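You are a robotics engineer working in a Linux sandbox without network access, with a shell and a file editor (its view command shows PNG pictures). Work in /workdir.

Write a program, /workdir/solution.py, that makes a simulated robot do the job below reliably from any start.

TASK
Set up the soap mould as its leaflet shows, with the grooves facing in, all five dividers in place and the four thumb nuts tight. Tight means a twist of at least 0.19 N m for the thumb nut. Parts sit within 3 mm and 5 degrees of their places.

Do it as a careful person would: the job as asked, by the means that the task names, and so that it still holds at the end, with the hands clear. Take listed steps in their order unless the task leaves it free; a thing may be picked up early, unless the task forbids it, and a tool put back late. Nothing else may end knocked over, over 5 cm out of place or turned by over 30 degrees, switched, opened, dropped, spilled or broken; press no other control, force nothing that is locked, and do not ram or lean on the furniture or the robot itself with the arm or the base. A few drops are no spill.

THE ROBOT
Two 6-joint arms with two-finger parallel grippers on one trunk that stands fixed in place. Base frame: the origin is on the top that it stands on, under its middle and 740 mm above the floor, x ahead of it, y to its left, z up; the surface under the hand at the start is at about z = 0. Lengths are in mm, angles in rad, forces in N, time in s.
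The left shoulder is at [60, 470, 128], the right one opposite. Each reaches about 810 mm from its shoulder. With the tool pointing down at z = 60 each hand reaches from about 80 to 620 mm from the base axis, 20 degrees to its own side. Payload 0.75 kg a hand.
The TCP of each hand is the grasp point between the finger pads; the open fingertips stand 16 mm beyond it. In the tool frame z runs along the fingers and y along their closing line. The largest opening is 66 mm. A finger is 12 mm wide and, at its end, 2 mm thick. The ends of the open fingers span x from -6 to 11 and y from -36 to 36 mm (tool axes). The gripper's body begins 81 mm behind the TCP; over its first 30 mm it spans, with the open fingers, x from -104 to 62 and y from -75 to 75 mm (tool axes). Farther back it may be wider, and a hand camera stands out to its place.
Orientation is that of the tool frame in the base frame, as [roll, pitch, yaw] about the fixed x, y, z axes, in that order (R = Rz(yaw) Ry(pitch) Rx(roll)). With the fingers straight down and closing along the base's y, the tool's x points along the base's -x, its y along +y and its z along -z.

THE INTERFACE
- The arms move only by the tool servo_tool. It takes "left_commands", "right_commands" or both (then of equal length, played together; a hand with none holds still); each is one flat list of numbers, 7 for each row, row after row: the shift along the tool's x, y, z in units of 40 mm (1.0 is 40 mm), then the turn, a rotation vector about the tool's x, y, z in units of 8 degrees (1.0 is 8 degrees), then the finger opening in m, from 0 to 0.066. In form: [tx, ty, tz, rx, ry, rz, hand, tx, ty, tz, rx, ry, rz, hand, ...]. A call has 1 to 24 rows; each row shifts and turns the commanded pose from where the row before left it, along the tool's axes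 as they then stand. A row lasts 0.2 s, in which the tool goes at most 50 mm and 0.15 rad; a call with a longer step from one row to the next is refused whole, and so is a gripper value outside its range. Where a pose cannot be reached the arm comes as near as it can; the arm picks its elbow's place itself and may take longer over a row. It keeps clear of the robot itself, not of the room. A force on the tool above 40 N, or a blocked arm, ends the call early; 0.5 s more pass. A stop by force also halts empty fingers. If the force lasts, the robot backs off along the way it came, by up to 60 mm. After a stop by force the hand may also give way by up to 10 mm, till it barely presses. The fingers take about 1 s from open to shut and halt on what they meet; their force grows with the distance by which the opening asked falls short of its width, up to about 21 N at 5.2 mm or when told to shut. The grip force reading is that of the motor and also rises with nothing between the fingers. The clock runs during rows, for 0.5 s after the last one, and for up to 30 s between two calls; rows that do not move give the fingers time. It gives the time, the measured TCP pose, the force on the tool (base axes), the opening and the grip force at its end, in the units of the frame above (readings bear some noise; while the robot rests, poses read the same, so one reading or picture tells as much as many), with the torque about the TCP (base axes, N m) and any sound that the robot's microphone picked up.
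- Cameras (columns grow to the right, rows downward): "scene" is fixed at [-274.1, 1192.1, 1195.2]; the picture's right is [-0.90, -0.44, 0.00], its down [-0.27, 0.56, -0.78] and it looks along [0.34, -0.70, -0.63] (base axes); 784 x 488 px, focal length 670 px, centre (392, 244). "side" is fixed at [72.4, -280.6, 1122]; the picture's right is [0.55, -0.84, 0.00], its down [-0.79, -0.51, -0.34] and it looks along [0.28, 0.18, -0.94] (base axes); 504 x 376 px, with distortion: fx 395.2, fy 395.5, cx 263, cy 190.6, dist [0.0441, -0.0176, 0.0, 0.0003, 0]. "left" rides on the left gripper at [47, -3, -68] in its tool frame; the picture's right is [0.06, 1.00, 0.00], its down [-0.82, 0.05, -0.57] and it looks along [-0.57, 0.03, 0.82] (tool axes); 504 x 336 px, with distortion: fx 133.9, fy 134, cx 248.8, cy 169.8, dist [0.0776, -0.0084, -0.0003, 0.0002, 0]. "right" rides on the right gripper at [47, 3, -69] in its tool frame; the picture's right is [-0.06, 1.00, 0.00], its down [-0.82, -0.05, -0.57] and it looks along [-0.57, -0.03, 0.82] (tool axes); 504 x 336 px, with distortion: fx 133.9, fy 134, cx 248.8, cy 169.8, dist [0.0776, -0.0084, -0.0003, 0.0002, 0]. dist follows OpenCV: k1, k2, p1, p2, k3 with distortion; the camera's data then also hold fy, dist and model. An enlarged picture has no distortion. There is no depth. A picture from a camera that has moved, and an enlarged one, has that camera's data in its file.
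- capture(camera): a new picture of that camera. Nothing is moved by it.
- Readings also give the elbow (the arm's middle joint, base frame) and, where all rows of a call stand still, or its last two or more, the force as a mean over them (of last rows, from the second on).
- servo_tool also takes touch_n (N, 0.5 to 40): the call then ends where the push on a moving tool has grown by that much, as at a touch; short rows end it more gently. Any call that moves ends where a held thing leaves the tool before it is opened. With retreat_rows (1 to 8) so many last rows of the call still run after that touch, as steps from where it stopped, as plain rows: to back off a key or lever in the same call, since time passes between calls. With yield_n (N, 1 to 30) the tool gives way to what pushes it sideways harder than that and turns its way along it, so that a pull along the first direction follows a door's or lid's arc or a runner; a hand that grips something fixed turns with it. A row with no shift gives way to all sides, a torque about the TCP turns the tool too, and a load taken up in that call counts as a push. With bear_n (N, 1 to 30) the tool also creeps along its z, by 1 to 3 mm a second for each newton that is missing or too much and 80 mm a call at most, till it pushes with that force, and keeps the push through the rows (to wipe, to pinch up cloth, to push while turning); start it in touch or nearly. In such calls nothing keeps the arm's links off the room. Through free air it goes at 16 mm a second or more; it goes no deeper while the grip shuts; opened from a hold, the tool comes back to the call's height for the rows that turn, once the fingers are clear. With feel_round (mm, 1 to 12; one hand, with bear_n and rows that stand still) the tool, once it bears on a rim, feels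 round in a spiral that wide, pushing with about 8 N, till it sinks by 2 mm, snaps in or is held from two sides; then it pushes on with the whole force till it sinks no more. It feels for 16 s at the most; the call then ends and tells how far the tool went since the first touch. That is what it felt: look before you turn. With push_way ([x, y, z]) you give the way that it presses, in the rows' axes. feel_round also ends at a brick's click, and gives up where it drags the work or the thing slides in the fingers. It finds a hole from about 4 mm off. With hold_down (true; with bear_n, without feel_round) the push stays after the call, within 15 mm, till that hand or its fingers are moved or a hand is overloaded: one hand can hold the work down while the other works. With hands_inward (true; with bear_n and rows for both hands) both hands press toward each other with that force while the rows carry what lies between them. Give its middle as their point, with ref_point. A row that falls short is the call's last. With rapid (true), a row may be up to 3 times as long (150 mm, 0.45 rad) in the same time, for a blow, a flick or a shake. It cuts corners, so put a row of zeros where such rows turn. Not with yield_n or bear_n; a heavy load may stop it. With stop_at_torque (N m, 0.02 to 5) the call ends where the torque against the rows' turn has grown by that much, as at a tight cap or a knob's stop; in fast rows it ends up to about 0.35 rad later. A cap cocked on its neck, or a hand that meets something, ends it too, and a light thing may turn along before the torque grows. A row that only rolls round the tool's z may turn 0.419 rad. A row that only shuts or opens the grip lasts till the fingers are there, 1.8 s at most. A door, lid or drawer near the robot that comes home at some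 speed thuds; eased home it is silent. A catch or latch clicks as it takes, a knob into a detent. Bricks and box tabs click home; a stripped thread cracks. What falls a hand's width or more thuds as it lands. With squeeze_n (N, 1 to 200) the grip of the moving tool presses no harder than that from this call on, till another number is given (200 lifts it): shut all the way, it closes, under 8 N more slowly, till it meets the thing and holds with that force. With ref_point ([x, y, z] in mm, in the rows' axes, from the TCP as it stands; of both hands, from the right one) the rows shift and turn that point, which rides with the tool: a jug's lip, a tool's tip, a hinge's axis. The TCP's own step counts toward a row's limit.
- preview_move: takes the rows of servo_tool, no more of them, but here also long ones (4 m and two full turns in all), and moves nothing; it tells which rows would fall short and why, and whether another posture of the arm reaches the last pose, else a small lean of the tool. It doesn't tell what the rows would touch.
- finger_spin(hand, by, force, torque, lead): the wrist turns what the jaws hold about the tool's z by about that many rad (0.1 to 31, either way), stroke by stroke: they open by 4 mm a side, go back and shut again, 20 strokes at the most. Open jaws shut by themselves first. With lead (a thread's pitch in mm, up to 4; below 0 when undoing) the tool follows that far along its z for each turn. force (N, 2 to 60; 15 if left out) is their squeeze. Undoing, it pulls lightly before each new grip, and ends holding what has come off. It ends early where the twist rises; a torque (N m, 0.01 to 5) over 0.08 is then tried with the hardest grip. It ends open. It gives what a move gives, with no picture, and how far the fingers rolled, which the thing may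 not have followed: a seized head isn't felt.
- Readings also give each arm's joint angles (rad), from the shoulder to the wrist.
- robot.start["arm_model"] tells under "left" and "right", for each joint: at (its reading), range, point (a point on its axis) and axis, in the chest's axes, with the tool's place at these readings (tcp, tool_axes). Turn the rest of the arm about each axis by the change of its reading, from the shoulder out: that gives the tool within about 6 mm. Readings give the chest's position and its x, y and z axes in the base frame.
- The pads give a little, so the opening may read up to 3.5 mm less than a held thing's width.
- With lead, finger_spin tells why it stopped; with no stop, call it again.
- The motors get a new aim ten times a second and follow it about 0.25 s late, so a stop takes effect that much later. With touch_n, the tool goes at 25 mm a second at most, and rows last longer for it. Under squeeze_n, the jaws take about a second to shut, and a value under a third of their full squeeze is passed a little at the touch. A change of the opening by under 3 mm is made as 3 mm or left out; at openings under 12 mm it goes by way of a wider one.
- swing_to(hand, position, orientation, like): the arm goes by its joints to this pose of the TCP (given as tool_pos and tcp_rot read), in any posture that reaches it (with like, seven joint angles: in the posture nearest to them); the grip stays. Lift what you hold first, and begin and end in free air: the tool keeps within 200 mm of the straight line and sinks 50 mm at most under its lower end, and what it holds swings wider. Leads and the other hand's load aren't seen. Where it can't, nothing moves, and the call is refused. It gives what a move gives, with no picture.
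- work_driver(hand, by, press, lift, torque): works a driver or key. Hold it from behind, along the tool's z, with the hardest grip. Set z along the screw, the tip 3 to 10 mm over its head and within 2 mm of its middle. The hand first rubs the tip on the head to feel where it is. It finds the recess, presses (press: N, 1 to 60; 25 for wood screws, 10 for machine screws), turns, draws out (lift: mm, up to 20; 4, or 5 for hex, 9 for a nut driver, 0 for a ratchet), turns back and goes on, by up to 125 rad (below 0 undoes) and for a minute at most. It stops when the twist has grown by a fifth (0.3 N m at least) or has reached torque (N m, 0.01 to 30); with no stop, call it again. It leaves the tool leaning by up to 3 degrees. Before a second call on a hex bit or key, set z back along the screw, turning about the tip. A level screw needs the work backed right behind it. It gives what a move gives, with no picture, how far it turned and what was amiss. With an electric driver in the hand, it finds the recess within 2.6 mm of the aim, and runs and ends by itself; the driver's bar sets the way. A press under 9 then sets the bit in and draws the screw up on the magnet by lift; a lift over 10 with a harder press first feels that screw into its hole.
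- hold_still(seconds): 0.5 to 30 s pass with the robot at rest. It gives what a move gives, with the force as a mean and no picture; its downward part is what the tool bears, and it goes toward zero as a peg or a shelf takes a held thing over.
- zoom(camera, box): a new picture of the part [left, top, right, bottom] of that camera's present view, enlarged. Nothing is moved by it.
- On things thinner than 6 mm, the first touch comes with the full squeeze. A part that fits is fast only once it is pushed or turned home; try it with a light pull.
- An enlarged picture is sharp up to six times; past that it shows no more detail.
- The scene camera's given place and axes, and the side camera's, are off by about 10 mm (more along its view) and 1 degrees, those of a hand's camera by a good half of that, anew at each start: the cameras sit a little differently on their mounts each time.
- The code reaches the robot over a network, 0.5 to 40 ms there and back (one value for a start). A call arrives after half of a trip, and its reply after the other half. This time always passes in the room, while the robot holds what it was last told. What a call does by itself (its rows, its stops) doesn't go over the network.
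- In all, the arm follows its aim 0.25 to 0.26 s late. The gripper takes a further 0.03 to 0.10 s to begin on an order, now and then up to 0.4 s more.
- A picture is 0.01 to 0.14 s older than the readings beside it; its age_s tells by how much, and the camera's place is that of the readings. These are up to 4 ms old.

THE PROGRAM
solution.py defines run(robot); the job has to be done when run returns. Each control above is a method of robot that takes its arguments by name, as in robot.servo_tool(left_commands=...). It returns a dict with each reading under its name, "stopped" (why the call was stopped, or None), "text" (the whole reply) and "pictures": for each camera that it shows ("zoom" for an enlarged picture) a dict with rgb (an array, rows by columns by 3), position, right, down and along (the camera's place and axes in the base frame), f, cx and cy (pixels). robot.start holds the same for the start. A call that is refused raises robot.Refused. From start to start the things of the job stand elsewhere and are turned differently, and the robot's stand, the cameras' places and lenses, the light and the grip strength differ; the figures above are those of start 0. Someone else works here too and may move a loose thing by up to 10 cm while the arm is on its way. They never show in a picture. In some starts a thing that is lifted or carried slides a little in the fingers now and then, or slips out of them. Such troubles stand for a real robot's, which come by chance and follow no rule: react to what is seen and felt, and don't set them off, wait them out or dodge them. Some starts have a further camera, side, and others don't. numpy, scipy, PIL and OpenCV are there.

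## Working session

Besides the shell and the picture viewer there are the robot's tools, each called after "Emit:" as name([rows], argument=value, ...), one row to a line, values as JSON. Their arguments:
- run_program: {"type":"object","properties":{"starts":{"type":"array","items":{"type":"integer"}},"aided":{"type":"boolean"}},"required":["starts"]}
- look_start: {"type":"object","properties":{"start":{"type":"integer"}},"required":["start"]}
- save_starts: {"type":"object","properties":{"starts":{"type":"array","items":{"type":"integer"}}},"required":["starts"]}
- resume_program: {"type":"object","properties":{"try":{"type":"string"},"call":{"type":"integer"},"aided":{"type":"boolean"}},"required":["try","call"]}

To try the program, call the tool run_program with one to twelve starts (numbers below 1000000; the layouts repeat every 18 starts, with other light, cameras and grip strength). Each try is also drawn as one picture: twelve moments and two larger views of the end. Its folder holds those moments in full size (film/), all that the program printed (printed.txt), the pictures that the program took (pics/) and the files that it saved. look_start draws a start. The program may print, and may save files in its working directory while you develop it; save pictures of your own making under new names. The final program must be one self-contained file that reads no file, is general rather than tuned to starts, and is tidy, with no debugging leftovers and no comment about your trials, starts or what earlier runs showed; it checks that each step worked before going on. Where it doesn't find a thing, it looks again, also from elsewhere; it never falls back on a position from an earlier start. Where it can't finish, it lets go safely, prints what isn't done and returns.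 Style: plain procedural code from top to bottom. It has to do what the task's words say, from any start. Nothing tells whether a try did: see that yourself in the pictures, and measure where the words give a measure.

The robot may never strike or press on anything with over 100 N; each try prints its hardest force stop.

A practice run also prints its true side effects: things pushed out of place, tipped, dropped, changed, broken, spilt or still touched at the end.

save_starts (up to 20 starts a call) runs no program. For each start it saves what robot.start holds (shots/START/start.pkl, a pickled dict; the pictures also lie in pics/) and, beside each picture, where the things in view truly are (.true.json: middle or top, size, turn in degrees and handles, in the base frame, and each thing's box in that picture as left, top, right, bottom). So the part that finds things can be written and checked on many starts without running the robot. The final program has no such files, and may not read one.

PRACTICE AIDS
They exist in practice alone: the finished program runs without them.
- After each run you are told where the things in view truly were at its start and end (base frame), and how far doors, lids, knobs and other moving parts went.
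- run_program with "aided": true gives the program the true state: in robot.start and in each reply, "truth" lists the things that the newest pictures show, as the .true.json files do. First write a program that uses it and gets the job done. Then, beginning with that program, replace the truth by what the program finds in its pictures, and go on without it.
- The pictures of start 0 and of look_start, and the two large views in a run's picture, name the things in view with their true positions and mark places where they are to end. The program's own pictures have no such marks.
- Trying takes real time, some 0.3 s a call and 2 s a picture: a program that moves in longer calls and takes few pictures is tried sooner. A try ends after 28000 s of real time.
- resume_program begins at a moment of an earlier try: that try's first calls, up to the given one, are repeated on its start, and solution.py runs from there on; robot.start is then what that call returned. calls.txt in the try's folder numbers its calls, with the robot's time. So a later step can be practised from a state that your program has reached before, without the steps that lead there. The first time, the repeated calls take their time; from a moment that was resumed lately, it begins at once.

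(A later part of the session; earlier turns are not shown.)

```bash
cd /workdir && for n in 82 1015; do echo "=== $n"; grep -nE "DROP|RESULT|ORACLE|PUSH|push|STOPPED|LOST|PLAN|CARRY|fallen|left [0-9]|in mould|CHECKPOINT" runs/037_start$n/log.txt | cut -c1-210 | tail -75; done
```

```text
=== 82
1376:CARRY bar 0.5 l[x25 l9]>goal(74,-1,83 y90 t0)
1389:   left 0.2 4.9 truth [75. -1. 83.] y90 t0 est-truth [-0.2 -1.1  2.3] y90.1 t1.4
1390:CHECKPOINT bar call 1982 t 2330.9 real 4148 cpu 666
1400:CHECKPOINT nut call 1994 t 2351.3 real 4167 cpu 668
1410:CHECKPOINT nut call 2004 t 2368.2 real 4186 cpu 671
1420:CHECKPOINT nut call 2014 t 2384.2 real 4202 cpu 674
1430:CHECKPOINT nut call 2024 t 2400.8 real 4217 cpu 676
1431:PLAN nut [232.31 384.12  19.28] 0.0 l[x-1 l0]>goal(74,112,97 y0 t0)
1441:CHECKPOINT nut call 2038 t 2415.6 real 4237 cpu 680
1443:CARRY nut 0.0 l[x-1 l1]>goal(-76,112,97 y150 t0)
1485:   STOPPED stopped in row 3 (left hand): the torque grew by the amount asked; the commanded pose is now the measured one [0.6, -0.1, 1.0] [-75.62 113.4  115.14]
1492:CHECKPOINT nut call 2165 t 2587.7 real 4557 cpu 690
1493:PLAN nut [251.2  262.7   19.43] 0.0 l[x0 l0]>goal(74,114,97 y60 t0)
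1503:CHECKPOINT nut call 2181 t 2607.9 real 4578 cpu 693
1505:CARRY nut 0.0 l[x0 l1]>goal(74,114,97 y-30 t0)
1506:   DROP nut [249. 264. 129.]
1507:CHECKPOINT nut call 2191 t 2616.2 real 4588 cpu 694
1509:   LOST nut
1535:  in mould nut 0 [np.float64(0.02), np.float64(0.02)] [ 1.3 -1.8 15.2]
1536:  in mould nut 1 [np.float64(0.02), np.float64(0.02)] [ 1.   1.7 15.8]
1537:  in mould nut 3 [np.float64(0.01), np.float64(0.01)] [ 0.1  0.6 -1.8]
1541:  RESULT nut ok 0 [([146.0, 457.0, 13.0], 2.0, 90), ([-75.0, 115.0, 97.0], 11.0, 0), ([232.0, 254.0, 23.0], 119.0, 90), ([230.0, 194.0, 18.0], 115.0, 0)]
1542:CHECKPOINT nut call 2243 t 2676.9 real 4651 cpu 703
1552:CHECKPOINT nut call 2254 t 2696.1 real 4667 cpu 705
1553:PLAN nut [230.32 193.49  18.51] 0.3 l[x1 l0]>goal(74,114,97 y-0 t0)
1563:CHECKPOINT nut call 2269 t 2716.6 real 4687 cpu 709
1565:CARRY nut 0.0 l[x0 l1]>goal(75,114,97 y-30 t0)
1600:   STOPPED stopped in row 3 (left hand): the torque grew by the amount asked; the commanded pose is now the measured one [-1.6, 2.6, -1.6] [ 75.17 113.54 111.79]
1607:CHECKPOINT nut call 2398 t 2888.8 real 4981 cpu 719
1608:PLAN nut [145.82 457.11  13.86] 3.8 l[x0 l36]>rest(-35,-35,85 y0 t0) r[x-1 l0]>goal(75,-114,97 y0 t0)
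1619:CHECKPOINT nut call 2415 t 2914.2 real 5005 cpu 722
1621:CARRY nut 3.4 l[x1 l34]>rest(-35,-35,85 y0 t0) r[x-1 l0]>goal(75,-114,97 y0 t0)
1622:   DROP nut [102. 153. 130.]
1623:CHECKPOINT nut call 2425 t 2926.5 real 5023 cpu 724
1625:   LOST nut
1651:  in mould nut 1 [np.float64(0.01), np.float64(0.01)] [-0.4  0.3 -0.6]
1652:  in mould nut 3 [np.float64(0.01), np.float64(0.01)] [-0.6  0.6 13.6]
1656:  RESULT nut ok 0 [([96.0, 152.0, 18.0], -6.0, 0), ([-76.0, 115.0, 97.0], 11.0, 0), ([232.0, 254.0, 23.0], 119.0, 90), ([74.0, 115.0, 97.0], 118.0, 0)]
1657:CHECKPOINT nut call 2477 t 2989.7 real 5087 cpu 731
1667:CHECKPOINT nut call 2488 t 3012.2 real 5106 cpu 734
1668:PLAN nut [ 95.75 151.63  18.23] 3.2 l[x0 l12]>rest(-35,-35,85 y45 t0) r[x-1 l0]>goal(74,-114,97 y-0 t0)
1678:CHECKPOINT nut call 2503 t 3033.9 real 5131 cpu 737
1680:CARRY nut 3.2 l[x-1 l12]>rest(-35,-35,85 y45 t0) r[x-1 l0]>goal(74,-114,97 y-0 t0)
1689:CHECKPOINT nut call 2525 t 3052.7 real 5165 cpu 741
1700:CHECKPOINT nut call 2538 t 3078.6 real 5188 cpu 744
1701:PLAN nut [-35.86 -35.62  85.43] 0.0 r[x-1 l0]>goal(74,-114,97 y-0 t0)
1712:CHECKPOINT nut call 2552 t 3094.4 real 5211 cpu 747
1714:CARRY nut 0.0 r[x-1 l1]>goal(74,-114,97 y150 t0)
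1745:   STOPPED stopped in row 4 (right hand): the torque grew by the amount asked; the commanded pose is now the measured one [1.6, 2.1, 1.7] [  69.91 -115.27  109.96]
1752:CHECKPOINT nut call 2671 t 3264.8 real 5570 cpu 758
1753:PLAN nut [232.88 253.66  23.82] 3.9 l[x0 l36]>rest(-35,-35,85 y0 t0) r[x-1 l0]>goal(-79,-114,97 y-1 t0)
1764:CHECKPOINT nut call 2689 t 3293.6 real 5598 cpu 760
1766:CARRY nut 3.3 l[x1 l32]>rest(-35,-35,85 y0 t0) r[x-1 l0]>goal(-79,-114,97 y-1 t0)
1767:   DROP nut [ 13.  -6. 135.]
1768:CHECKPOINT nut call 2700 t 3307.8 real 5613 cpu 762
1770:   LOST nut
1796:  in mould nut 3 [np.float64(0.01), np.float64(0.0)] [-0.4 -0.5 -1.5]
1806:  RESULT nut ok 0 [([71.0, -115.0, 97.0], 109.0, 0), ([-76.0, 115.0, 97.0], 10.0, 0), ([30.0, -52.0, 85.0], 116.0, 180), ([74.0, 113.0, 97.0], 117.0, 0)]
1807:CHECKPOINT nut call 2755 t 3386.8 real 5706 cpu 780
1817:CHECKPOINT nut call 2766 t 3406.6 real 5727 cpu 783
1818:PLAN nut [ 30.2  -51.66  85.17] 10.4 r[x0 l144]>rest(-35,-70,89 y135 t90) l[x0 l48]>rest(-35,-35,85 y0 t0) r[x-1 l0]>goal(-79,-114,97 y-1 t0)
1830:CHECKPOINT nut call 2781 t 3429.1 real 5761 cpu 789
1833:CARRY nut 9.7 r[x-0 l144]>rest(-35,-70,89 y135 t90) l[x0 l48]>rest(-35,-35,85 y0 t0) r[x-1 l0]>goal(-79,-114,97 y-1 t0)
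1844:CHECKPOINT nut call 2804 t 3456.9 real 5813 cpu 798
1854:CHECKPOINT nut call 2815 t 3476.5 real 5830 cpu 801
1855:PLAN nut [-33.32 -68.25  89.69] 3.8 l[x0 l36]>rest(-35,-35,85 y0 t0) r[x-1 l0]>goal(-80,-113,97 y-1 t0)
1867:CHECKPOINT nut call 2831 t 3501.2 real 5856 cpu 804
1870:CARRY nut 3.4 l[x3 l37]>rest(-35,-35,85 y0 t0) r[x-1 l0]>goal(-79,-114,97 y-1 t0)
1881:CHECKPOINT nut call 2854 t 3526.3 real 5896 cpu 812
1892:CHECKPOINT nut call 2867 t 3556.6 real 5920 cpu 815
1893:PLAN nut [-33.9  -35.06  85.96] 0.0 r[x-1 l0]>goal(-79,-114,97 y-1 t0)
1903:CHECKPOINT nut call 2881 t 3570.2 real 5938 cpu 818
1905:CARRY nut 0.0 r[x-1 l1]>goal(-80,-114,97 y179 t0)
1946:   STOPPED stopped in row 3 (right hand): the torque grew by the amount asked; the commanded pose is now the measured one [-3.7, -3.3, -1.8] [ -81.65 -114.62  109.42]
1955:CHECKPOINT nut call 3001 t 3757.3 real 6324 cpu 835
=== 1015
2115:CHECKPOINT bar call 2737 t 3488.2 real 6137 cpu 1066
2118:CARRY bar 2.9 r[x0 l42]>goal(-83,-7,83 y78 t0)
2119:   STOPPED stopped in row 8 (right hand): the force on the tool passed its limit at 40 N (the readings are from after the stop); the commanded pose is now the measured one [-10.5, -19.6, -12.2] [ 42.6  -30
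2121:CHECKPOINT bar call 2743 t 3493.2 real 6154 cpu 1068
2124:CARRY bar 3.6 r[x-1 l40]>rest(140,-35,16 y90 t0) r[x0 l0]>goal(63,-39,83 y78 t0)
2125:   STOPPED stopped in row 6 (right hand): the force on the tool passed its limit at 40 N (the readings are from after the stop); the commanded pose is now the measured one [-9.7, -19.5, -12.1] [ 48.98 -30.
2127:CHECKPOINT bar call 2749 t 3497.8 real 6170 cpu 1070
2130:CARRY bar 3.6 r[x-2 l37]>rest(140,-70,16 y90 t0) r[x0 l0]>goal(63,-39,83 y78 t0)
2134:CHECKPOINT bar call 2760 t 3511.7 real 6214 cpu 1073
2137:CARRY bar 0.1 r[x-0 l18]>goal(63,-40,83 y78 t0)
2141:CHECKPOINT bar call 2770 t 3519.0 real 6241 cpu 1076
2144:CARRY bar 0.0 r[x4 l11]>goal(71,-40,83 y81 t0)
2148:CHECKPOINT bar call 2780 t 3525.2 real 6258 cpu 1080
2151:CARRY bar 0.0 r[x2 l9]>goal(71,-37,83 y81 t0)
2168:   left 1.7 16.7 truth [ 71. -40.  92.] y81 t3 est-truth [-0.5  2.6  0.7] y80.6 t3.7
2172:   left 2.1 16.7 truth [ 71. -40.  92.] y81 t3 est-truth [-0.8  2.4  1. ] y80.5 t3.1
2173:   LOST bar
2199:  in mould bar 0 [np.float64(0.38), np.float64(0.33)] [ 0.4 -0.5  9.4]
2201:  in mould bar 1 [np.float64(0.03), np.float64(0.01)] [-3.7  1.4 -5.1]
2202:   left 1.3 16.9 truth [ 71. -40.  92.] y81 t3 est-truth [-0.  -0.5  0.3] y80.8 t4.6
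2204:  RESULT bar ok 0 [([71.0, -40.0, 92.0], 81.0, 3), ([172.0, 296.0, 18.0], -90.0, 90)]
2205:CHECKPOINT bar call 2862 t 3610.8 real 6387 cpu 1094
2206:PLAN bar [ 70.96 -40.49  92.33] 0.0 r[x0 l0]>goal(70,-40,83 y81 t0)
2218:CHECKPOINT bar call 2875 t 3627.7 real 6411 cpu 1097
2221:CARRY bar 0.0 r[x0 l1]>goal(71,-38,83 y81 t0)
2238:   left 2.0 16.8 truth [ 70. -40.  92.] y81 t3 est-truth [-0.5  2.2  1.1] y81.0 t3.6
2242:   left 2.1 17.0 truth [ 70. -40.  92.] y81 t3 est-truth [-0.7  2.3  1.1] y81.0 t3.2
2243:   LOST bar
2269:  in mould bar 0 [np.float64(0.33), np.float64(0.32)] [-0.2 -0.7  9.5]
2271:  in mould bar 1 [np.float64(0.03), np.float64(0.01)] [-3.1 -0.1 -3.5]
2272:   left 1.0 17.8 truth [ 70. -40.  92.] y81 t3 est-truth [ 0.2 -0.6  0.8] y81.2 t4.4
2274:  RESULT bar ok 0 [([70.0, -40.0, 92.0], 81.0, 3), ([172.0, 296.0, 18.0], -90.0, 90)]
2275:CHECKPOINT bar call 2956 t 3711.7 real 6524 cpu 1109
2276:PLAN bar [ 70.22 -40.6   92.8 ] 0.0 r[x0 l0]>goal(70,-40,83 y81 t0)
2289:CHECKPOINT bar call 2969 t 3728.7 real 6545 cpu 1112
2292:CARRY bar 0.0 r[x-0 l1]>goal(71,-38,83 y81 t0)
2315:   left 2.1 16.7 truth [ 70. -40.  92.] y81 t3 est-truth [-0.4  2.4  1.1] y80.9 t3.6
2319:   left 2.4 16.8 truth [ 70. -40.  92.] y81 t3 est-truth [-0.8  2.3  1.3] y80.9 t3.0
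2320:   LOST bar
2346:  in mould bar 0 [np.float64(0.35), np.float64(0.22)] [-0.6 -0.5 10.1]
2348:  in mould bar 1 [np.float64(0.02), np.float64(0.02)] [-0.  -0.  -1.4]
2349:   left 1.0 17.4 truth [ 70. -40.  92.] y81 t3 est-truth [-0.1 -0.4  1.1] y81.2 t4.1
2351:  RESULT bar ok 0 [([70.0, -40.0, 92.0], 81.0, 3), ([172.0, 296.0, 18.0], -90.0, 90)]
2352:CHECKPOINT bar call 3058 t 3820.6 real 6658 cpu 1127
2353:PLAN bar [ 69.92 -40.35  93.1 ] 0.0 r[x0 l0]>goal(71,-40,83 y81 t0)
2366:CHECKPOINT bar call 3071 t 3837.8 real 6678 cpu 1130
2368:   LOST bar
2370:   STOPPED stopped in row 1 (right hand): the held thing left the tool; the commanded pose is now the measured one [0.5, 1.1, 1.6] [ 68.4  -38.69 147.58]
2395:  in mould bar 0 [np.float64(0.38), np.float64(0.34)] [ 0.   0.  10.5]
2397:  in mould bar 1 [np.float64(0.03), np.float64(0.01)] [-1.3  0.5 -6.7]
2398:   left 0.2 17.2 truth [ 71. -39.  93.] y81 t3 est-truth [-0.6 -1.2  0.5] y81.1 t3.4
2400:  RESULT bar ok 0 [([71.0, -39.0, 93.0], 81.0, 3), ([172.0, 296.0, 18.0], -90.0, 90)]
2401:CHECKPOINT bar call 3121 t 3887.9 real 6723 cpu 1133
2402:PLAN bar [ 70.44 -40.24  93.45] 0.0 r[x0 l0]>goal(70,-40,83 y81 t0)
2415:CHECKPOINT bar call 3134 t 3904.9 real 6748 cpu 1136
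2418:CARRY bar 0.0 r[x-0 l1]>goal(71,-38,83 y81 t0)
2442:   left 1.5 16.9 truth [ 70. -40.  93.] y81 t3 est-truth [-0.1  2.2  0.2] y81.1 t3.5
2446:   left 1.8 16.9 truth [ 70. -40.  93.] y81 t3 est-truth [-0.4  2.3  0. ] y81.1 t3.2
2447:   LOST bar
2473:  in mould bar 0 [np.float64(0.36), np.float64(0.35)] [ 0.2 -0.4  9.1]
2475:  in mould bar 1 [np.float64(0.02), np.float64(0.01)] [-3.6 -0.1 -4.8]
2476:   left 0.6 16.4 truth [ 70. -40.  93.] y81 t3 est-truth [ 0.7 -0.4 -0.9] y81.3 t3.9
2478:  RESULT bar ok 0 [([70.0, -40.0, 93.0], 81.0, 3), ([172.0, 296.0, 18.0], -90.0, 90)]
2479:CHECKPOINT bar call 3223 t 3992.2 real 6862 cpu 1152
2480:PLAN bar [ 70.66 -40.42  92.1 ] 0.0 r[x0 l0]>goal(71,-40,83 y81 t0)
2493:CHECKPOINT bar call 3236 t 4009.1 real 6882 cpu 1155
2496:CARRY bar 0.0 r[x0 l1]>goal(71,-38,83 y81 t0)
2528:   left 1.7 16.7 truth [ 70. -39.  93.] y81 t3 est-truth [-0.2  1.6  0.1] y81.0 t3.5
2532:   left 1.9 16.9 truth [ 70. -39.  93.] y81 t3 est-truth [-0.5  1.6  0.1] y80.9 t3.2
2533:   LOST bar
2559:  in mould bar 0 [np.float64(0.36), np.float64(0.3)] [-0.5  0.2 10.4]
2561:  in mould bar 1 [np.float64(0.03), np.float64(0.01)] [-3.3  0.7 -1. ]
2562:   left 0.7 18.0 truth [ 70. -39.  93.] y81 t3 est-truth [-0.  -0.7  0.5] y81.2 t4.5
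2564:  RESULT bar ok 0 [([70.0, -39.0, 93.0], 81.0, 3), ([172.0, 296.0, 18.0], -90.0, 90)]
2565:CHECKPOINT bar call 3335 t 4108.6 real 7011 cpu 1172
```

```bash
cd /workdir && cat main_drop.py main_step.py src/z_dev.py
```

```text
_run,_follow=run,follow
RNG=np.random.default_rng(start_no() if '_start' in os.getcwd() else 0)
DROPS={k:len(v) for k,v in JOB.items()};DROPS['lid']=3;DROPS['nut']=3
def follow(arm,path):
    part=arm.load
    if part and DROPS[part.kind]>=len(open_numbers(part.kind)) and DROPS[part.kind]>0 and sys._getframe(1).f_code.co_name=='travel' and sys._getframe(2).f_code.co_name=='line_up':
        DROPS[part.kind]-=1
        k=max(int(len(path)*RNG.uniform(.3,1)),1)
        drive(arm,[in_reach(arm,T) for T in path[:k]]);arm.opening=min(arm.width+8,66)
        print('   DROP',part.kind,world(part.frame)[:3,3].round())
        drive(arm,[in_reach(arm,T) for T in (path[k:]+path[-1:]*3)[:3]]);send(arm,[arm.sent]*3);set_opening(arm,0)
        return False
    return _follow(arm,path)
def set_up_mould():
    for kind in JOB:
        if not do_step(kind): return
def run(robot):
    robot=Counted(robot);DEV.oracle=True
    if start_no()>=1000: robot.start={**robot.start,'pictures':{k:v for k,v in robot.start['pictures'].items() if k!='side'}}
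    try:
        if robot.start['clock']>1:
            restore(find_ck(robot.start),robot);set_up_mould();take_hands_clear();report()
        else: _run(robot)
    finally:
        print('END call',DEV.calls,'t',cell.reading['clock'],'real',round(time.time()-DEV.t0),'cpu',round(time.process_time()))
def run(robot):
    robot=Counted(robot)
    d=restore(find_ck(robot.start),robot)
    try:
        do_step(next(k for k in JOB if open_numbers(k)))
    finally:
        print('END call',DEV.calls,'t',cell.reading['clock'],'real',round(time.time()-DEV.t0),'cpu',round(time.process_time()))

# ---------------------------------------------------------------- dev
import pickle,os,time,sys
np.set_printoptions(precision=2,suppress=True,linewidth=170)
DEV=Record(calls=0,n=0,t0=time.time(),pics=True,truth=None,all={},oracle=False,misses=0)
def draw(view,things,blockers=None,k=1.0,balls=False):
    im=cv2.resize(np.clip(view.rgb*min(2,110/view.rgb.mean()),0,255).astype(np.uint8)[...,::-1],None,fx=k,fy=k,interpolation=cv2.INTER_CUBIC)
    for t in things:
        for sh in t.shapes:
            s=seen_edges(view,t,sh,blockers if blockers is not None else cell.things)
            for p,r in zip(s.uv,s.rim):
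                cv2.circle(im,tuple(np.round(((p+.5)*k-.5)*16).astype(int)),9,(0,255,0) if r else (255,0,255),-1,cv2.LINE_AA,4)
    if balls:
        u,v=np.meshgrid(np.arange(0,view.size[0],6),np.arange(0,view.size[1],6));uv=np.c_[u.ravel(),v.ravel()]
        h=hidden(view,apply(world(view.frame),np.c_[(uv-view.centre)/view.f,np.ones(len(uv))]*3000),[])
        for p in uv[h]: cv2.circle(im,tuple((p*k).astype(int)),1,(0,0,255),-1)
    return im
def stack(ims,cols):
    h=max(i.shape[0] for i in ims);w=max(i.shape[1] for i in ims);rows=-(-len(ims)//cols);M=np.zeros((h*rows,w*cols,3),np.uint8)
    for k,i in enumerate(ims):M[k//cols*h:k//cols*h+i.shape[0],k%cols*w:k%cols*w+i.shape[1]]=i
    return M
U=np.r_[1,1,1,DEG,DEG,DEG]
def show(tag,arm,views,things,part=None):
    DEV.n+=1
    txt=f"[{DEV.n} c{DEV.calls}] {tag} "+' '.join(f"{t.kind}:{t.match:.2f}/{t.shown}" for t in things if t.shown and (t.place is None or t.match<.2))
    if arm: txt+=f" {arm.name} d{(to_vec(inv(arm.frame.mean)@arm.frame.T)/U).round(1)}"
    if part: txt+=f" part d{(to_vec(inv(part.frame.mean)@part.frame.T)/U).round(1)}"
    print(txt)
    if DEV.pics:
        os.makedirs('o',exist_ok=True)
        cv2.imwrite(f'o/{DEV.n:03d}.jpg',stack([draw(v,things,k=620/v.size[0]) for v in views[:6]],min(len(views),3) if len(views)!=4 else 2),[cv2.IMWRITE_JPEG_QUALITY,88])
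class Counted:
    def __init__(s,robot): sys.stdout=open('log.txt','w',buffering=1);s.r=robot;s.start=robot.start;s.Refused=robot.Refused
    def __getattr__(s,n):
        f=getattr(s.r,n)
        def g(**k):
            r=f(**k);DEV.calls+=1
            if r.get('truth'): DEV.truth=r['truth'];DEV.all.update({(t['name'],tuple(t['centre'])):t for t in r['truth']})
            return r
        return g
def pack(views): return [Record(**{**vars(v),'rgb':v.rgb.astype(np.float16)}) for v in views]
def unpack(views): return [Record(**{**vars(v),'rgb':v.rgb.astype(np.float32)}) for v in views]
def checkpoint(name,**extra):
    note_reading(cell.robot.hold_still(seconds=0.5))
    state={k:v for k,v in vars(cell).items() if k!='robot'};f=os.path.abspath(f'ck_{DEV.calls}.pkl')
    pickle.dump(dict(cell=state,calls=DEV.calls,n=DEV.n,name=name,**extra),open(f,'wb'));print('CHECKPOINT',name,'call',DEV.calls,'t',cell.reading['clock'],'real',round(time.time()-DEV.t0),'cpu',round(time.process_time()))
    open('/workdir/cks.txt','a').write(f+' '+' '.join(map(str,ck_key(cell.reading)))+'\n')
def ck_key(r): return [r['clock'],*r['left_tool_pos'],*r['right_tool_pos']]
def find_ck(start):
    k=os.getcwd().split('_start')[1].split('_')[0]
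    L=[l.split() for l in open('/workdir/cks.txt') if f'_start{k}/' in l or f'_start{k}_' in l]
    best=min(L[::-1],key=lambda l:abs(np.array(l[1:],float)-ck_key(start)).sum());print('RESUME',best,ck_key(start));return best[0]
def restore(path,robot=None):
    d=pickle.load(open(path,'rb'));vars(cell).update(d['cell']);cell.robot=robot;DEV.calls=d['calls'];DEV.n=d['n']
    for t in cell.things:
        t.shapes=SHAPES[t.kind];t.examined=getattr(t,"examined",False)
        if hasattr(t,'goal'):
            t.place=None
            if t.goal is not None: t.place=new_place(JOB[t.kind][t.goal],'goal',0,t.goal);t.frame.parent=cell.things[0].frame
            del t.goal
    cell.base,cell.mat=cell.things[:2]
    return d
NAME={'long mould wall':'long wall','short mould wall':'short wall','clamp bar':'bar','mould lid':'lid','thumb nut':'nut'}
def truth(i):
    import glob,json
    T={}
    for f in glob.glob(f'/workdir/shots/{i%18}/pics/*.true.json'):
        for t in json.load(open(f))['things']: T[(t['name'],tuple(t['centre']))]=t
    y0=[t['centre'][1] for t in T.values() if t['name']=='long divider'][0]+300
    return [(NAME.get(t['name'],t['name']),pose(np.array(t['centre'])-(313,y0,0),turn(Z*t['yaw']*DEG)),t['tilt']) for k,t in sorted(T.items())]
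def add_truth(i):
    for k,T,t in truth(i):
        if t>10 and k!='nut': T=T@pose(R=turn(t*DEG*X))
        cell.things.append(new_thing(k,T))
def desc(leg):
    arm,g,p=leg;T=world(p.frame);pad=apply(g.T,PAD);z=g.T[:3,2]
    return f"{arm.name[0]}[x{pad[0]:.0f} l{np.degrees(np.arccos(np.clip(-z[2],-1,1))):.0f}]>{p.use}({T[0,3]:.0f},{T[1,3]:.0f},{T[2,3]:.0f} y{np.degrees(np.arctan2(T[1,0],T[0,0])):.0f} t{tilt(T)/DEG:.0f})"
def start_no(): return int(os.getcwd().split('_start')[1].split('_')[0])
def true_things(L=None):
    y0=[0,0,0,0,-100,-100,0,-50,0,-100,0,50,0,0,0,0,-100,-100][start_no()%18]-5-100*(start_no()%18==0)
    return [(NAME.get(t['name'],t['name']),np.array(t['centre'])-(313,y0,0),t['yaw'],t['tilt']) for t in L or DEV.truth or []]
def true_of(part):
    c=[e for e in true_things() if e[0]==part.kind]
    if not c: return 'no truth'
    F=world(part.frame);k,p,y,t=min(c,key=lambda e:norm(e[1]-F[:3,3]))
    return f"truth {p} y{y:.0f} t{t} est-truth {(F[:3,3]-p).round(1)} y{np.degrees(np.arctan2(F[1,0],F[0,0])):.1f} t{tilt(F)/DEG:.1f}"
def compare(views=None,kind=None):
    for p in loose_parts(JOB):
        s=true_of(p)
        if s!='no truth' and min(norm(e[1]-world(p.frame)[:3,3]) for e in true_things() if e[0]==p.kind)>4: print('  COMPARE',p.kind,round(p.match,2),s)
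    print('  missing',[k for k in JOB if missing(k)])
    if DEV.oracle and kind:
        T=true_things(list(DEV.all.values()));bad=[p for p in loose_parts([kind]) if min([norm(e[1]-p.frame.T[:3,3]) for e in T if e[0]==kind]+[99])>9]
        DEV.misses=DEV.misses+1 if bad or missing(kind) else 0
        print('  RESULT',kind,'bad' if bad else 'missing' if missing(kind) else 'ok',DEV.misses,[(e[1].tolist(),e[2],e[3]) for e in T if e[0]==kind])
        if DEV.misses>=2:
            DEV.misses=0;cell.things=[t for t in cell.things if not any(t is b for b in bad)]
            for e in T:
                if e[0]==kind and missing(kind) and all(norm(world(t.frame)[:3,3]-e[1])>9 for t in cell.things if t.kind==kind):
                    g=true_pose(views,e);cell.things.append(g);print('  ORACLE',kind,e[1:],round(g.match,2))
def true_pose(views,e):
    G=[]
    for phi in range(0,360,20) if e[3]>3 else [0]:
        R=turn(e[3]*DEG*np.array([np.cos(phi*DEG),np.sin(phi*DEG),0]));h=np.array([-np.sin(e[2]*DEG),np.cos(e[2]*DEG),0]);x=unit(np.cross(h,R[:,2]))
        x=x*np.sign(x@np.array([h[1],-h[0],0])+1e-9)
        G.append(try_pose(views,e[0],pose(e[1],np.c_[x,np.cross(R[:,2],x),R[:,2]]),1.5,5,8,cell.things))
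    return max(G,key=lambda g:g.match)
def dump(views,kind):
    os.makedirs('s',exist_ok=True)
    V=[Record(**{**vars(v),'rgb':cv2.imencode('.jpg',np.clip(v.rgb*.85+.5,0,255).astype(np.uint8),[cv2.IMWRITE_JPEG_QUALITY,98,cv2.IMWRITE_JPEG_SAMPLING_FACTOR,cv2.IMWRITE_JPEG_SAMPLING_FACTOR_444])[1]}) for v in views]
    pickle.dump(dict(cell={k:v for k,v in vars(cell).items() if k!='robot'},views=V,kind=kind,truth=true_things(list(DEV.all.values())),calls=DEV.calls,n=DEV.n),open(f's/{DEV.calls:04d}.pkl','wb'))
    print('  DUMP',DEV.calls)
def undump(path):
    d=restore(path)
    for v in d['views']: v.rgb=cv2.imdecode(v.rgb,1).astype(np.float32)/np.float32(.85)
    return d
_overview=overview
def overview():
    DEV.all={};return _overview()
```

```bash
cd /workdir && n=82; a=$(grep -n "PLAN bar" runs/037_start$n/log.txt | head -1 | cut -d: -f1); sed -n "$a,1390p" runs/037_start$n/log.txt | grep -vE "^\[.*(locate|survey)|lower|grooves" | cut -c1-230 | head -150
```

```text
PLAN bar [162.11 295.35  16.2 ] 0.0 l[x0 l0]>goal(-75,-0,83 y-90 t0)
      travel [-2.9 -0.5  3.4] 0.97 
      travel [-0.9 -1.8 -7.4] 0.75 
[278 c1714] inspect bar:0.64/501 mat:0.47/340 base:0.48/133 left d[ 0.1 -0.7  0.2 -0.1  0.  -0.1] part d[-0.1 -0.5 -0.5 -1.1 -0.3  0.1]
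      turns [0.71]
      move [-0.6 -0.6  0. ] 0.35 
[279 c1717] inspect bar:0.65/229 mat:0.37/46 left d[ 0.2  0.1  0.2 -0.   0.1 -0. ] part d[ 0.1  0.2 -0.7 -0.   0.1  0. ]
      move [ 0.3 -1.  -0.2] 0.2 
      move [0.  0.3 0.2] 0.27 
   at grip [-0.3 -0.  -0.1  0.2 -0.1 -0.1] truth [162. 295.  16.] y-90 t0 est-truth [ 0.4  0.3 -1. ] y90.2 t1.5
   closed 14.7 33.0
      move [-1.3  3.2 -3. ] 0.52 
CHECKPOINT bar call 1722 t 2026.0 real 3577 cpu 489
[280 c1727] inspect bar:0.65/546 mat:0.50/254 base:0.47/127 left d[-0. -0.  0.  0.  0. -0.] part d[-0.1 -0.2  1.7 -1.6  0.2 -0.1]
CARRY bar 0.0 l[x0 l2]>goal(-75,0,83 y-90 t0)
   DROP bar [-44.  18. 126.]
CHECKPOINT bar call 1733 t 2042.8 real 3601 cpu 490
A bar slipped out of the fingers.
   LOST bar
Looking for a bar again.
      travel [-2.  -2.2  7.1] 1.32 
      travel [ 0.8  0.5 -7.9] 1.65 
[281 c1746] hand base:0.29/54 mat:0.39/160 left d[ 0.2  0.1  0.7 -0.   0.1 -0. ]
      travel [4.  1.6 1.4] 0.48 
[282 c1750] hand base:0.28/78 mat:0.50/68 left d[-0.6 -0.1 -0.3  0.1  0.1 -0.1]
      move [-0.7 -0.8  3.1] 0.69 
[283 c1754] hand base:0.43/44 mat:0.50/56 left d[ 0.7  0.4 -0.1  0.1 -0.   0. ]
      move [-0.8 -0.6  5.2] 0.96 
[284 c1758] hand base:0.46/80 lid:0.17/29 mat:0.49/112 left d[ 0.4 -0.1  0.  -0.  -0.   0. ]
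      move [ 0.9 -0.2 -5.7] 1.12 
[285 c1762] hand base:0.34/107 long wall:0.10/9 mat:0.44/137 left d[ 0.3 -0.2  0.1 -0.1 -0.  -0. ]
      move [0.3 0.8 5. ] 1.1 
      travel [ 3.1 -0.2 -5.7] 0.89 
[286 c1768] hand base:0.32/56 mat:0.45/162 right d[ 0.3  1.  -0.4 -0.1 -0.1 -0. ]
      travel [ 1.9 -0.9 -3.1] 0.28 
[287 c1772] hand base:0.26/81 mat:0.65/60 right d[-0.3  0.8 -0.3  0.1  0.2 -0. ]
      move [-1.1 -0.9  2. ] 0.5 
[288 c1776] hand base:0.38/53 mat:0.56/55 right d[ 0.7 -0.2 -0.7 -0.1 -0.  -0.2]
      move [-0.3  0.1  4.5] 0.78 
[289 c1780] hand base:0.43/77 mat:0.53/109 right d[ 0.2 -0.1 -0.9 -0.1 -0.  -0. ]
      move [ 1.  -0.4 -5.3] 1.09 
[290 c1784] hand base:0.30/111 mat:0.49/135 right d[ 0.5  0.7 -0.8 -0.  -0.1 -0.1]
      move [-1.   0.6  2.8] 0.86 
  DUMP 1785
  in mould bar 0 [np.float64(0.07), np.float64(0.04)] [  0.2  -0.1 -11.3]
  in mould bar 1 [np.float64(0.1), np.float64(0.02)] [ 1.1 -0.2 -6.1]
      turns [0.2]
  find bar [-117.  -31.   10.] 0.15 0.13 922
      turns [0.21]
  find bar [-117. -307.   10.] 0.14 0.14 1032
      turns [0.19]
  find bar [-117. -153.   10.] 0.13 0.12 949
      turns [0.29]
  find bar [-39.  19.  84.] 0.24 0.29 1163
  fallen [(2, 0.39, -39.0, 20.0, 84.0), (31, 0.38, -39.0, 20.0, 84.0), (1, 0.38, -39.0, 20.0, 84.0), (13, 0.38, -39.0, 20.0, 85.0)]
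      turns [0.46]
  find bar [-39.  20.  84.] 0.39 0.39 1109
  missing []
  RESULT bar ok 0 [([112.0, 295.0, 16.0], -90.0, 0), ([-39.0, 21.0, 83.0], 103.0, 0)]
CHECKPOINT bar call 1786 t 2127.7 real 3850 cpu 630
PLAN bar [112.04 295.2   16.27] 0.0 l[x0 l0]>goal(-76,-0,83 y-90 t0)
      travel [-0.6 -0.1 -7. ] 0.67 
[291 c1793] inspect bar:0.62/492 mat:0.48/439 base:0.48/162 left d[ 0.5 -0.5  0.3 -0.1  0.  -0. ] part d[ 0.  -0.7 -0.9  0.5 -0.3  0.1]
      turns [0.69]
      move [-0.5  0.2 -0.3] 0.23 
[292 c1796] inspect bar:0.63/228 mat:0.43/55 left d[ 0.1  0.1  0.2 -0.  -0.   0. ] part d[ 0.3  0.3 -0.1 -0.   0.1  0.1]
      move [0.2 0.1 0.5] 0.21 
      move [-0.6  0.1  0.1] 0.21 
   at grip [-0.1  0.6 -0.1 -0.   0.   0.2] truth [112. 295.  16.] y-90 t0 est-truth [ 0.5  0.5 -0.7] y90.3 t2.1
   closed 15.0 33.2
      move [-2.6  1.4 -1.8] 0.73 
CHECKPOINT bar call 1801 t 2145.7 real 3876 cpu 631
[293 c1806] inspect bar:0.65/535 mat:0.49/347 base:0.48/166 left d[ 0.1 -0.   0.1  0.  -0.  -0. ] part d[-0.4 -0.2  1.3 -1.3  0.3 -0.2]
CARRY bar 0.0 l[x0 l1]>goal(-75,0,83 y-90 t0)
      travel [-0.6 -0.6 -3.7] 0.54 
[294 c1814] inspect bar:0.60/333 mat:0.46/511 base:0.38/306 left d[ 0.2 -0.1 -1.1  0.1 -0.2  0.1] part d[ 0.7  0.1 -0.4  0.3 -0.1  0.1]
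      move [ 0.8 -1.7  1.7] 0.37 
      move [ 0.9  0.1 -0.6] 0.46 
[295 c1821] inspect bar:0.60/335 mat:0.46/510 base:0.40/324 left d[ 0.2 -0.2 -0.2 -0.  -0.   0. ] part d[0.4 0.  0.2 0.3 0.2 0.1]
   line up 1.48 -0.14 truth [-74.   1. 113.] y90 t1 est-truth [-0.8 -1.4 -0.4] y-89.7 t0.1
      move [ 0.3  1.9 -3.6] 0.53 
      move [ 0.3 -1.3  2.6] 0.44 
      move [-0.2 -1.4  1.6] 0.31 
[296 c1829] inspect bar:0.60/334 mat:0.46/505 base:0.40/314 left d[ 0.  -0.4 -0.3  0.  -0.1  0. ] part d[ 0.5  0.  -0.1  0.1  0.1  0. ]
   line up 2.03 2.35 truth [-75.   0. 115.] y90 t1 est-truth [-1.  -2.2 -0.3] y-90.1 t0.4
      move [-0.6  1.6 -3.3] 0.6 
      move [ 0.3 -0.7  4. ] 0.29 
      move [ 1.2 -0.2 -0.3] 0.28 
[297 c1837] inspect bar:0.60/333 mat:0.46/515 base:0.41/321 left d[-0.1 -0.  -0.6 -0.  -0.1  0.1] part d[0.2 0.  0.1 0.2 0.1 0. ]
   line up 1.79 0.4 truth [-74.   1. 114.] y90 t1 est-truth [-0.2 -1.8 -0.8] y-89.9 t0.3
      move [ 0.   1.3 -3.9] 0.37 
      move [ 0.6 -1.3  2. ] 0.6 
      move [-1.1  0.6 -1.6] 0.65 
[298 c1847] inspect bar:0.59/337 mat:0.46/504 base:0.41/320 left d[ 0.2 -0.3 -0.5  0.  -0.1  0. ] part d[ 1.1 -0.1 -1.7  0.7 -0.5  0.2]
   ledge 26 26 1.2 [ 2.  -5.9]
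      move [ 0.2  0.7 -1.2] 0.34 
[299 c1855] inspect bar:0.57/332 mat:0.47/572 base:0.42/391 left d[ 0.3 -0.1 -0.5  0.1 -0.1  0. ] part d[-0.1 -1.6 -2.7  0.5  1.9  0. ]
   left 2.4 4.4 truth [-75.   1.  89.] y90 t10 est-truth [-1.4 -3.5 -4.6] y-90.0 t1.5
CHECKPOINT bar call 1856 t 2195.0 real 3966 cpu 638
PLAN bar [-39.18  20.01  84.15] 0.2 l[x0 l16]>goal(75,-1,83 y-90 t0)
      move [ 1.8 -2.   4.1] 0.46 
[300 c1863] inspect bar:0.48/336 mat:0.42/688 base:0.35/438 left d[-0.9  0.7  1.9 -0.  -0.3  0.4] part d[ 0.6  1.4 -5.8  0.1 -1.5 -0.1]
      turns [0.55]
      move [-1.   0.2  1.7] 0.35 
[301 c1866] inspect bar:0.47/216 mat:0.34/25 left d[-0.6  0.2  0.6  0.4  0.   0.1] part d[ 0.2 -0.4  0.2  0.   0.5  0.1]
      move [ 0.2  0.1 -0.1] 0.3 
      move [0.6 0.  2.9] 0.33 
   at grip [-1.   0.7 -2.7 -0.1 -0.3  0.1] truth [-38.  20.  83.] y103 t0 est-truth [ 0.  -0.5 -4.5] y-76.8 t1.5
   closed 15.0 33.1
      move [-0.3  3.6 -5.9] 1.02 
CHECKPOINT bar call 1871 t 2210.1 real 3992 cpu 640
[302 c1876] inspect bar:0.52/364 mat:0.39/601 base:0.39/367 bar:0.10/348 left d[ 1.2 -0.5  0.1 -0.2 -0.2  0.1] part d[ 0.8  0.1  2.5 -0.1  0.5 -0.5]
CARRY bar 0.2 l[x-0 l17]>goal(74,-0,83 y-90 t0)
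   DROP bar [-24.  15. 128.]
CHECKPOINT bar call 1881 t 2218.1 real 4002 cpu 641
A bar slipped out of the fingers.
   LOST bar
Looking for a bar again.
      travel [-2.2 -1.6  5.3] 1.26 
      travel [ 0.2 -0.8 -7.7] 1.48 
[303 c1894] hand base:0.10/16 bar:0.01/56 mat:0.35/94 left d[ 0.1  0.6  0.1  0.1 -0.2 -0.2]
      move [4.5 3.7 0.9] 0.53 
[304 c1898] hand mat:0.64/102 left d[-0.6 -0.4 -0.2  0.1 -0.1 -0.2]
      move [-0.4  0.4  0.5] 0.35 
[305 c1902] hand mat:0.62/88 left d[-0.3 -0.3 -0.1  0.1 -0.  -0. ]
      move [-2.2 -1.7  3.8] 0.64 
[306 c1906] hand base:0.56/32 mat:0.46/72 left d[ 0.3  0.5 -0.3  0.1 -0.1  0. ]
      move [ 0.2 -0.4 -4.5] 0.73 
[307 c1910] hand base:0.32/56 mat:0.43/81 left d[ 0.3  0.6  0.1  0.1 -0.1  0. ]
      move [-0.5 -0.1  5.3] 1.27 
      travel [ 1.3  0.9 -7.1] 1.16 
[308 c1915] hand base:0.13/15 bar:0.14/55 mat:0.40/91 right d[ 0.5  0.4  0.  -0.1 -0.1  0.1]
      move [ 1.7 -3.5 -2.7] 0.63 
[309 c1919] hand base:0.09/4 mat:0.74/103 right d[-0.5  0.3 -0.3 -0.1 -0.1  0.1]
      move [0.1 1.  1.8] 0.31 
[310 c1923] hand mat:0.72/92 right d[-0.4  0.2 -0.2 -0.  -0.1  0. ]
      move [-1.2 -0.5  4.2] 0.89 
[311 c1927] hand base:0.49/31 mat:0.51/74 right d[ 0.4 -0.5 -0.1 -0.  -0.  -0.1]
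      move [-0.6  0.9 -3.7] 0.51 
[312 c1931] hand base:0.27/58 mat:0.50/85 right d[ 0.5 -0.2 -0.9 -0.1 -0.1 -0.1]
      move [-0.1  0.8  2.9] 0.8 
  DUMP 1932
  in mould bar 0 [np.float64(0.05), np.float64(0.02)] [ -0.3  -0.1 -10. ]
      turns [0.27]
  find bar [-31.  14.  81.] 0.21 0.27 536
      turns [0.47]
  find bar [-32.  14.  83.] 0.38 0.38 705
  missing []
  RESULT bar ok 0 [([-79.0, 0.0, 96.0], 92.0, 8), ([-32.0, 14.0, 83.0], 99.0, 0)]
CHECKPOINT bar call 1933 t 2283.7 real 4072 cpu 658
```

```bash
cd /workdir && n=1015; a=$(grep -n "PLAN lid" runs/037_start$n/log.txt | head -1 | cut -d: -f1); b=$(grep -n "PLAN bar" runs/037_start$n/log.txt | head -1 | cut -d: -f1); sed -n "$a,${b}p" runs/037_start$n/log.txt | grep -vE "^\[.*\] hand|^ +(move|travel|turns|grooves|lower)" | cut -c1-250 | head -170
```

```text
PLAN lid [-51.09 358.31  31.9 ] 0.6 l[x0 l16]>goal(-1,0,82 y90 t0)
[347 c1962] inspect lid:0.48/662 mat:0.41/252 base:0.50/175 short divider:0.09/20 short wall:0.17/32 long divider:0.02/8 long divider:0.01/11 short divider:0.12/18 left d[ 1.1 -1.1  0.2  0.3 -0.   0.1] part d[-0.5  0.9  0.1 -0.8 -0.1  0. ]
[348 c1965] inspect lid:0.43/294 mat:0.60/55 base:0.30/55 short divider:0.03/21 long wall:0.05/13 short wall:0.17/31 long divider:0.02/9 long divider:0.01/8 short divider:0.10/19 left d[ 0.2 -0.2  0.3  0.1 -0.   0. ] part d[ 0.2 -0.1 -0.3 -0.   0.2 -
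   at grip [-0.2  0.5  0.  -0.2  0.1 -0.1] truth [-51. 358.  32.] y-114 t0 est-truth [-1.   0.3 -0.3] y66.2 t0.1
   closed 29.0 32.7
CHECKPOINT lid call 1970 t 2478.3 real 4419 cpu 519
[349 c1974] inspect lid:0.35/647 mat:0.41/216 base:0.42/120 short divider:0.18/66 short wall:0.13/24 long divider:0.12/30 long divider:0.12/27 short divider:0.18/41 left d[ 0.6 -0.8  0.5  0.1 -0.  -0. ] part d[ 0.1 -0.1  0.  -0.2 -0.1 -0.1]
CARRY lid 0.4 l[x-1 l16]>goal(-0,0,82 y90 t0)
   DROP lid [ 22. 218. 178.]
CHECKPOINT lid call 1979 t 2487.3 real 4428 cpu 520
A lid slipped out of the fingers.
   LOST lid
Looking for a lid again.
  DUMP 2027
  gone bar [111.92 295.82  17.08] 0.19673620393787752
  gone nut [-10.76 193.14  17.84] 0.0010802253386145329
  in mould lid 0 [np.float64(0.34), np.float64(0.33)] [-1.   2.7 -2.6]
  find bar [112. 426.  17.] 0.27 0.28 640
      nut turns [(2, 0.5, 71), (178, 0.34, 64)]
  find nut [245. 256.  18.] 0.49 0.5 187
      nut turns [(1, 0.48, 71), (177, 0.31, 55)]
  find nut [218. 205.  18.] 0.48 0.48 196
      nut turns [(1, 0.44, 64), (179, 0.28, 51)]
  find nut [201. 348.  19.] 0.44 0.44 201
      nut turns [(1, 0.49, 71), (177, 0.31, 56)]
  find nut [218. 205.  18.] 0.5 0.49 195
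      nut turns [(2, 0.5, 71), (178, 0.33, 61)]
  find nut [245. 256.  18.] 0.49 0.5 187
      nut turns [(0, 0.44, 64), (179, 0.28, 50)]
  find nut [201. 348.  19.] 0.45 0.44 199
   left 4.3 2.0 truth [ 24. 228.  71.] y-108 t23 est-truth [ -25.5 -226.     9.3] y88.6 t4.9
  COMPARE lid 0.34 truth [ 24. 228.  71.] y-108 t23 est-truth [ -25.5 -226.     9.3] y88.6 t4.9
  COMPARE bar 0.28 truth [112. 295.  16.] y-90 t0 est-truth [  0.1 131.4   0.8] y89.8 t3.2
  missing ['nut']
  RESULT lid bad 1 [([24.0, 228.0, 71.0], -108.0, 23)]
CHECKPOINT lid call 2028 t 2558.7 real 4502 cpu 541
PLAN lid [-1.49  1.98 80.29] 0.0 r[x0 l0]>goal(-0,-1,82 y90 t0)
[360 c2033] inspect lid:0.22/531 mat:0.47/347 base:0.21/296 right d[ 1.1  1.  -1.1  0.1 -0.1 -0.1] part d[ 1.5  2.7  2.7 -1.3  0.4 -0.4]
[361 c2033] inspectP lid:0.27/530 mat:0.46/347 base:0.19/294 right d[ 0.7  0.8 -0.3  0.2 -0.1 -0.1] part d[ 7.7  0.2 -6.4 -3.7 -4.6  1.5]
   CHANGED 10.029958143024942 0.10699048712423151 truth [ 24. 228.  71.] y-108 t23 est-truth [ -25.7 -218.9    2.3] y90.1 t1.7
CHECKPOINT lid call 2034 t 2566.7 real 4511 cpu 543
PLAN lid [-1.69  9.14 73.27] 0.0 r[x0 l0]>goal(-0,-1,82 y90 t0)
[362 c2039] inspect lid:0.26/503 mat:0.43/364 base:0.18/351 right d[ 0.1  0.2 -0.2  0.1 -0.1 -0.1] part d[-1.9 -0.1 -0.4  0.3 -0.1 -0. ]
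[363 c2039] inspectP lid:0.31/283 mat:0.42/362 base:0.16/347 right d[ 0.1 -0.1 -0.1  0.  -0.1 -0.1] part d[  3.6  -2.6 -12.4  -3.9  -0.9   0.8]
   CHANGED 13.120925163700802 0.07201396918978019 truth [ 24. 228.  71.] y-108 t23 est-truth [ -22.7 -215.2  -10. ] y90.9 t5.7
CHECKPOINT lid call 2040 t 2571.2 real 4517 cpu 545
PLAN lid [ 1.26 12.76 61.  ] 0.0 r[x0 l0]>goal(-1,-1,82 y90 t0)
[364 c2045] inspect lid:0.34/249 mat:0.39/363 base:0.17/375 right d[ 0.2  0.2  0.1 -0.2 -0.1 -0. ] part d[-2.   0.5  1.4 -0.  -0.1  0. ]
[365 c2048] inspect lid:0.27/186 mat:0.24/67 right d[-0.2 -0.4 -0.   0.1  0.1 -0.1] part d[-0.7 -0.7 -0.  -0.1  0.   0.1]
   at grip [-0.2 -1.3 -0.   0.2  0.1  0.2] truth [ 24. 228.  71.] y-108 t23 est-truth [ -22.6 -218.    -8.6] y91.1 t5.9
   closed 0.0 24.8
   LOST lid
Looking for a lid again.
  DUMP 2101
  gone bar [112.1  426.43  16.84] 0.19043104665842947
  in mould lid 0 [np.float64(0.25), np.float64(0.22)] [ 0.   0.7 -9.7]
  find lid [ 24. 227.  71.] 0.21 0.54 1246
  find bar [112. 296.  17.] 0.61 0.61 289
      nut turns [(1, 0.51, 78), (179, 0.34, 70)]
  find nut [245. 256.  17.] 0.48 0.51 201
      nut turns [(0, 0.48, 68), (178, 0.31, 56)]
  find nut [218. 205.  17.] 0.48 0.48 187
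  missing ['nut']
  RESULT lid ok 0 [([24.0, 228.0, 71.0], -108.0, 23)]
CHECKPOINT lid call 2102 t 2656.3 real 4604 cpu 567
PLAN lid [ 23.56 226.9   71.19] 0.6 l[x0 l16]>goal(-0,-1,82 y-90 t0)
[376 c2107] inspect lid:0.63/433 mat:0.45/314 base:0.25/176 short wall:0.07/5 short divider:0.11/5 left d[ 0.9  0.2 -0.5  0.1 -0.1  0.1] part d[-0.1  0.1  0.8 -0.3 -0.2 -0. ]
[377 c2110] inspect lid:0.57/188 mat:0.51/93 base:0.20/23 long wall:0.10/3 long wall:0.18/9 left d[ 0.4 -0.1  0.1  0.   0.1 -0. ] part d[-0.1  0.4 -0.  -0.1 -0.   0. ]
   at grip [ 0.1 -0.9  0.5  0.  -0.1 -0. ] truth [ 24. 228.  71.] y-108 t23 est-truth [-1.1 -0.9  0.7] y72.0 t22.4
   closed 29.0 32.8
CHECKPOINT lid call 2115 t 2671.3 real 4621 cpu 569
[378 c2119] inspect lid:0.50/376 mat:0.48/283 base:0.30/175 left d[ 0.7  0.2 -0.6  0.1 -0.   0.1] part d[-0.1  0.2 -0.5  0.1  0.1  0.1]
CARRY lid 0.5 l[x0 l16]>goal(-1,-2,82 y-90 t0)
   DROP lid [ 32. 116. 149.]
CHECKPOINT lid call 2124 t 2681.0 real 4636 cpu 570
A lid slipped out of the fingers.
   LOST lid
Looking for a lid again.
  DUMP 2173
  in mould lid 0 [np.float64(0.29), np.float64(0.21)] [-0.1  1.8 -8.4]
      nut turns [(1, 0.48, 63), (177, 0.28, 45)]
  find nut [200. 348.  19.] 0.48 0.48 174
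      nut turns [(0, 0.43, 51), (175, 0.28, 39)]
  find nut [218. 205.  17.] 0.43 0.43 165
      nut turns [(6, 0.42, 42), (171, 0.3, 37)]
  find nut [245. 256.  18.] 0.42 0.42 138
      nut turns [(1, 0.49, 63), (176, 0.29, 48)]
  find nut [200. 348.  19.] 0.48 0.49 172
      nut turns [(6, 0.42, 42), (171, 0.3, 37)]
  find nut [245. 256.  18.] 0.46 0.42 138
   left 0.5 -8.7 truth [ 34. 114. 117.] y175 t10 est-truth [ -34.6 -115.9  -43.5] y90.1 t0.3
  missing ['nut']
  RESULT lid ok 0 [([34.0, 114.0, 117.0], 175.0, 10)]
CHECKPOINT lid call 2174 t 2750.0 real 4709 cpu 586
PLAN bar [161.84 296.    17.47] 0.1 l[x0 l8]>goal(-75,-2,83 y-90 t0)
```

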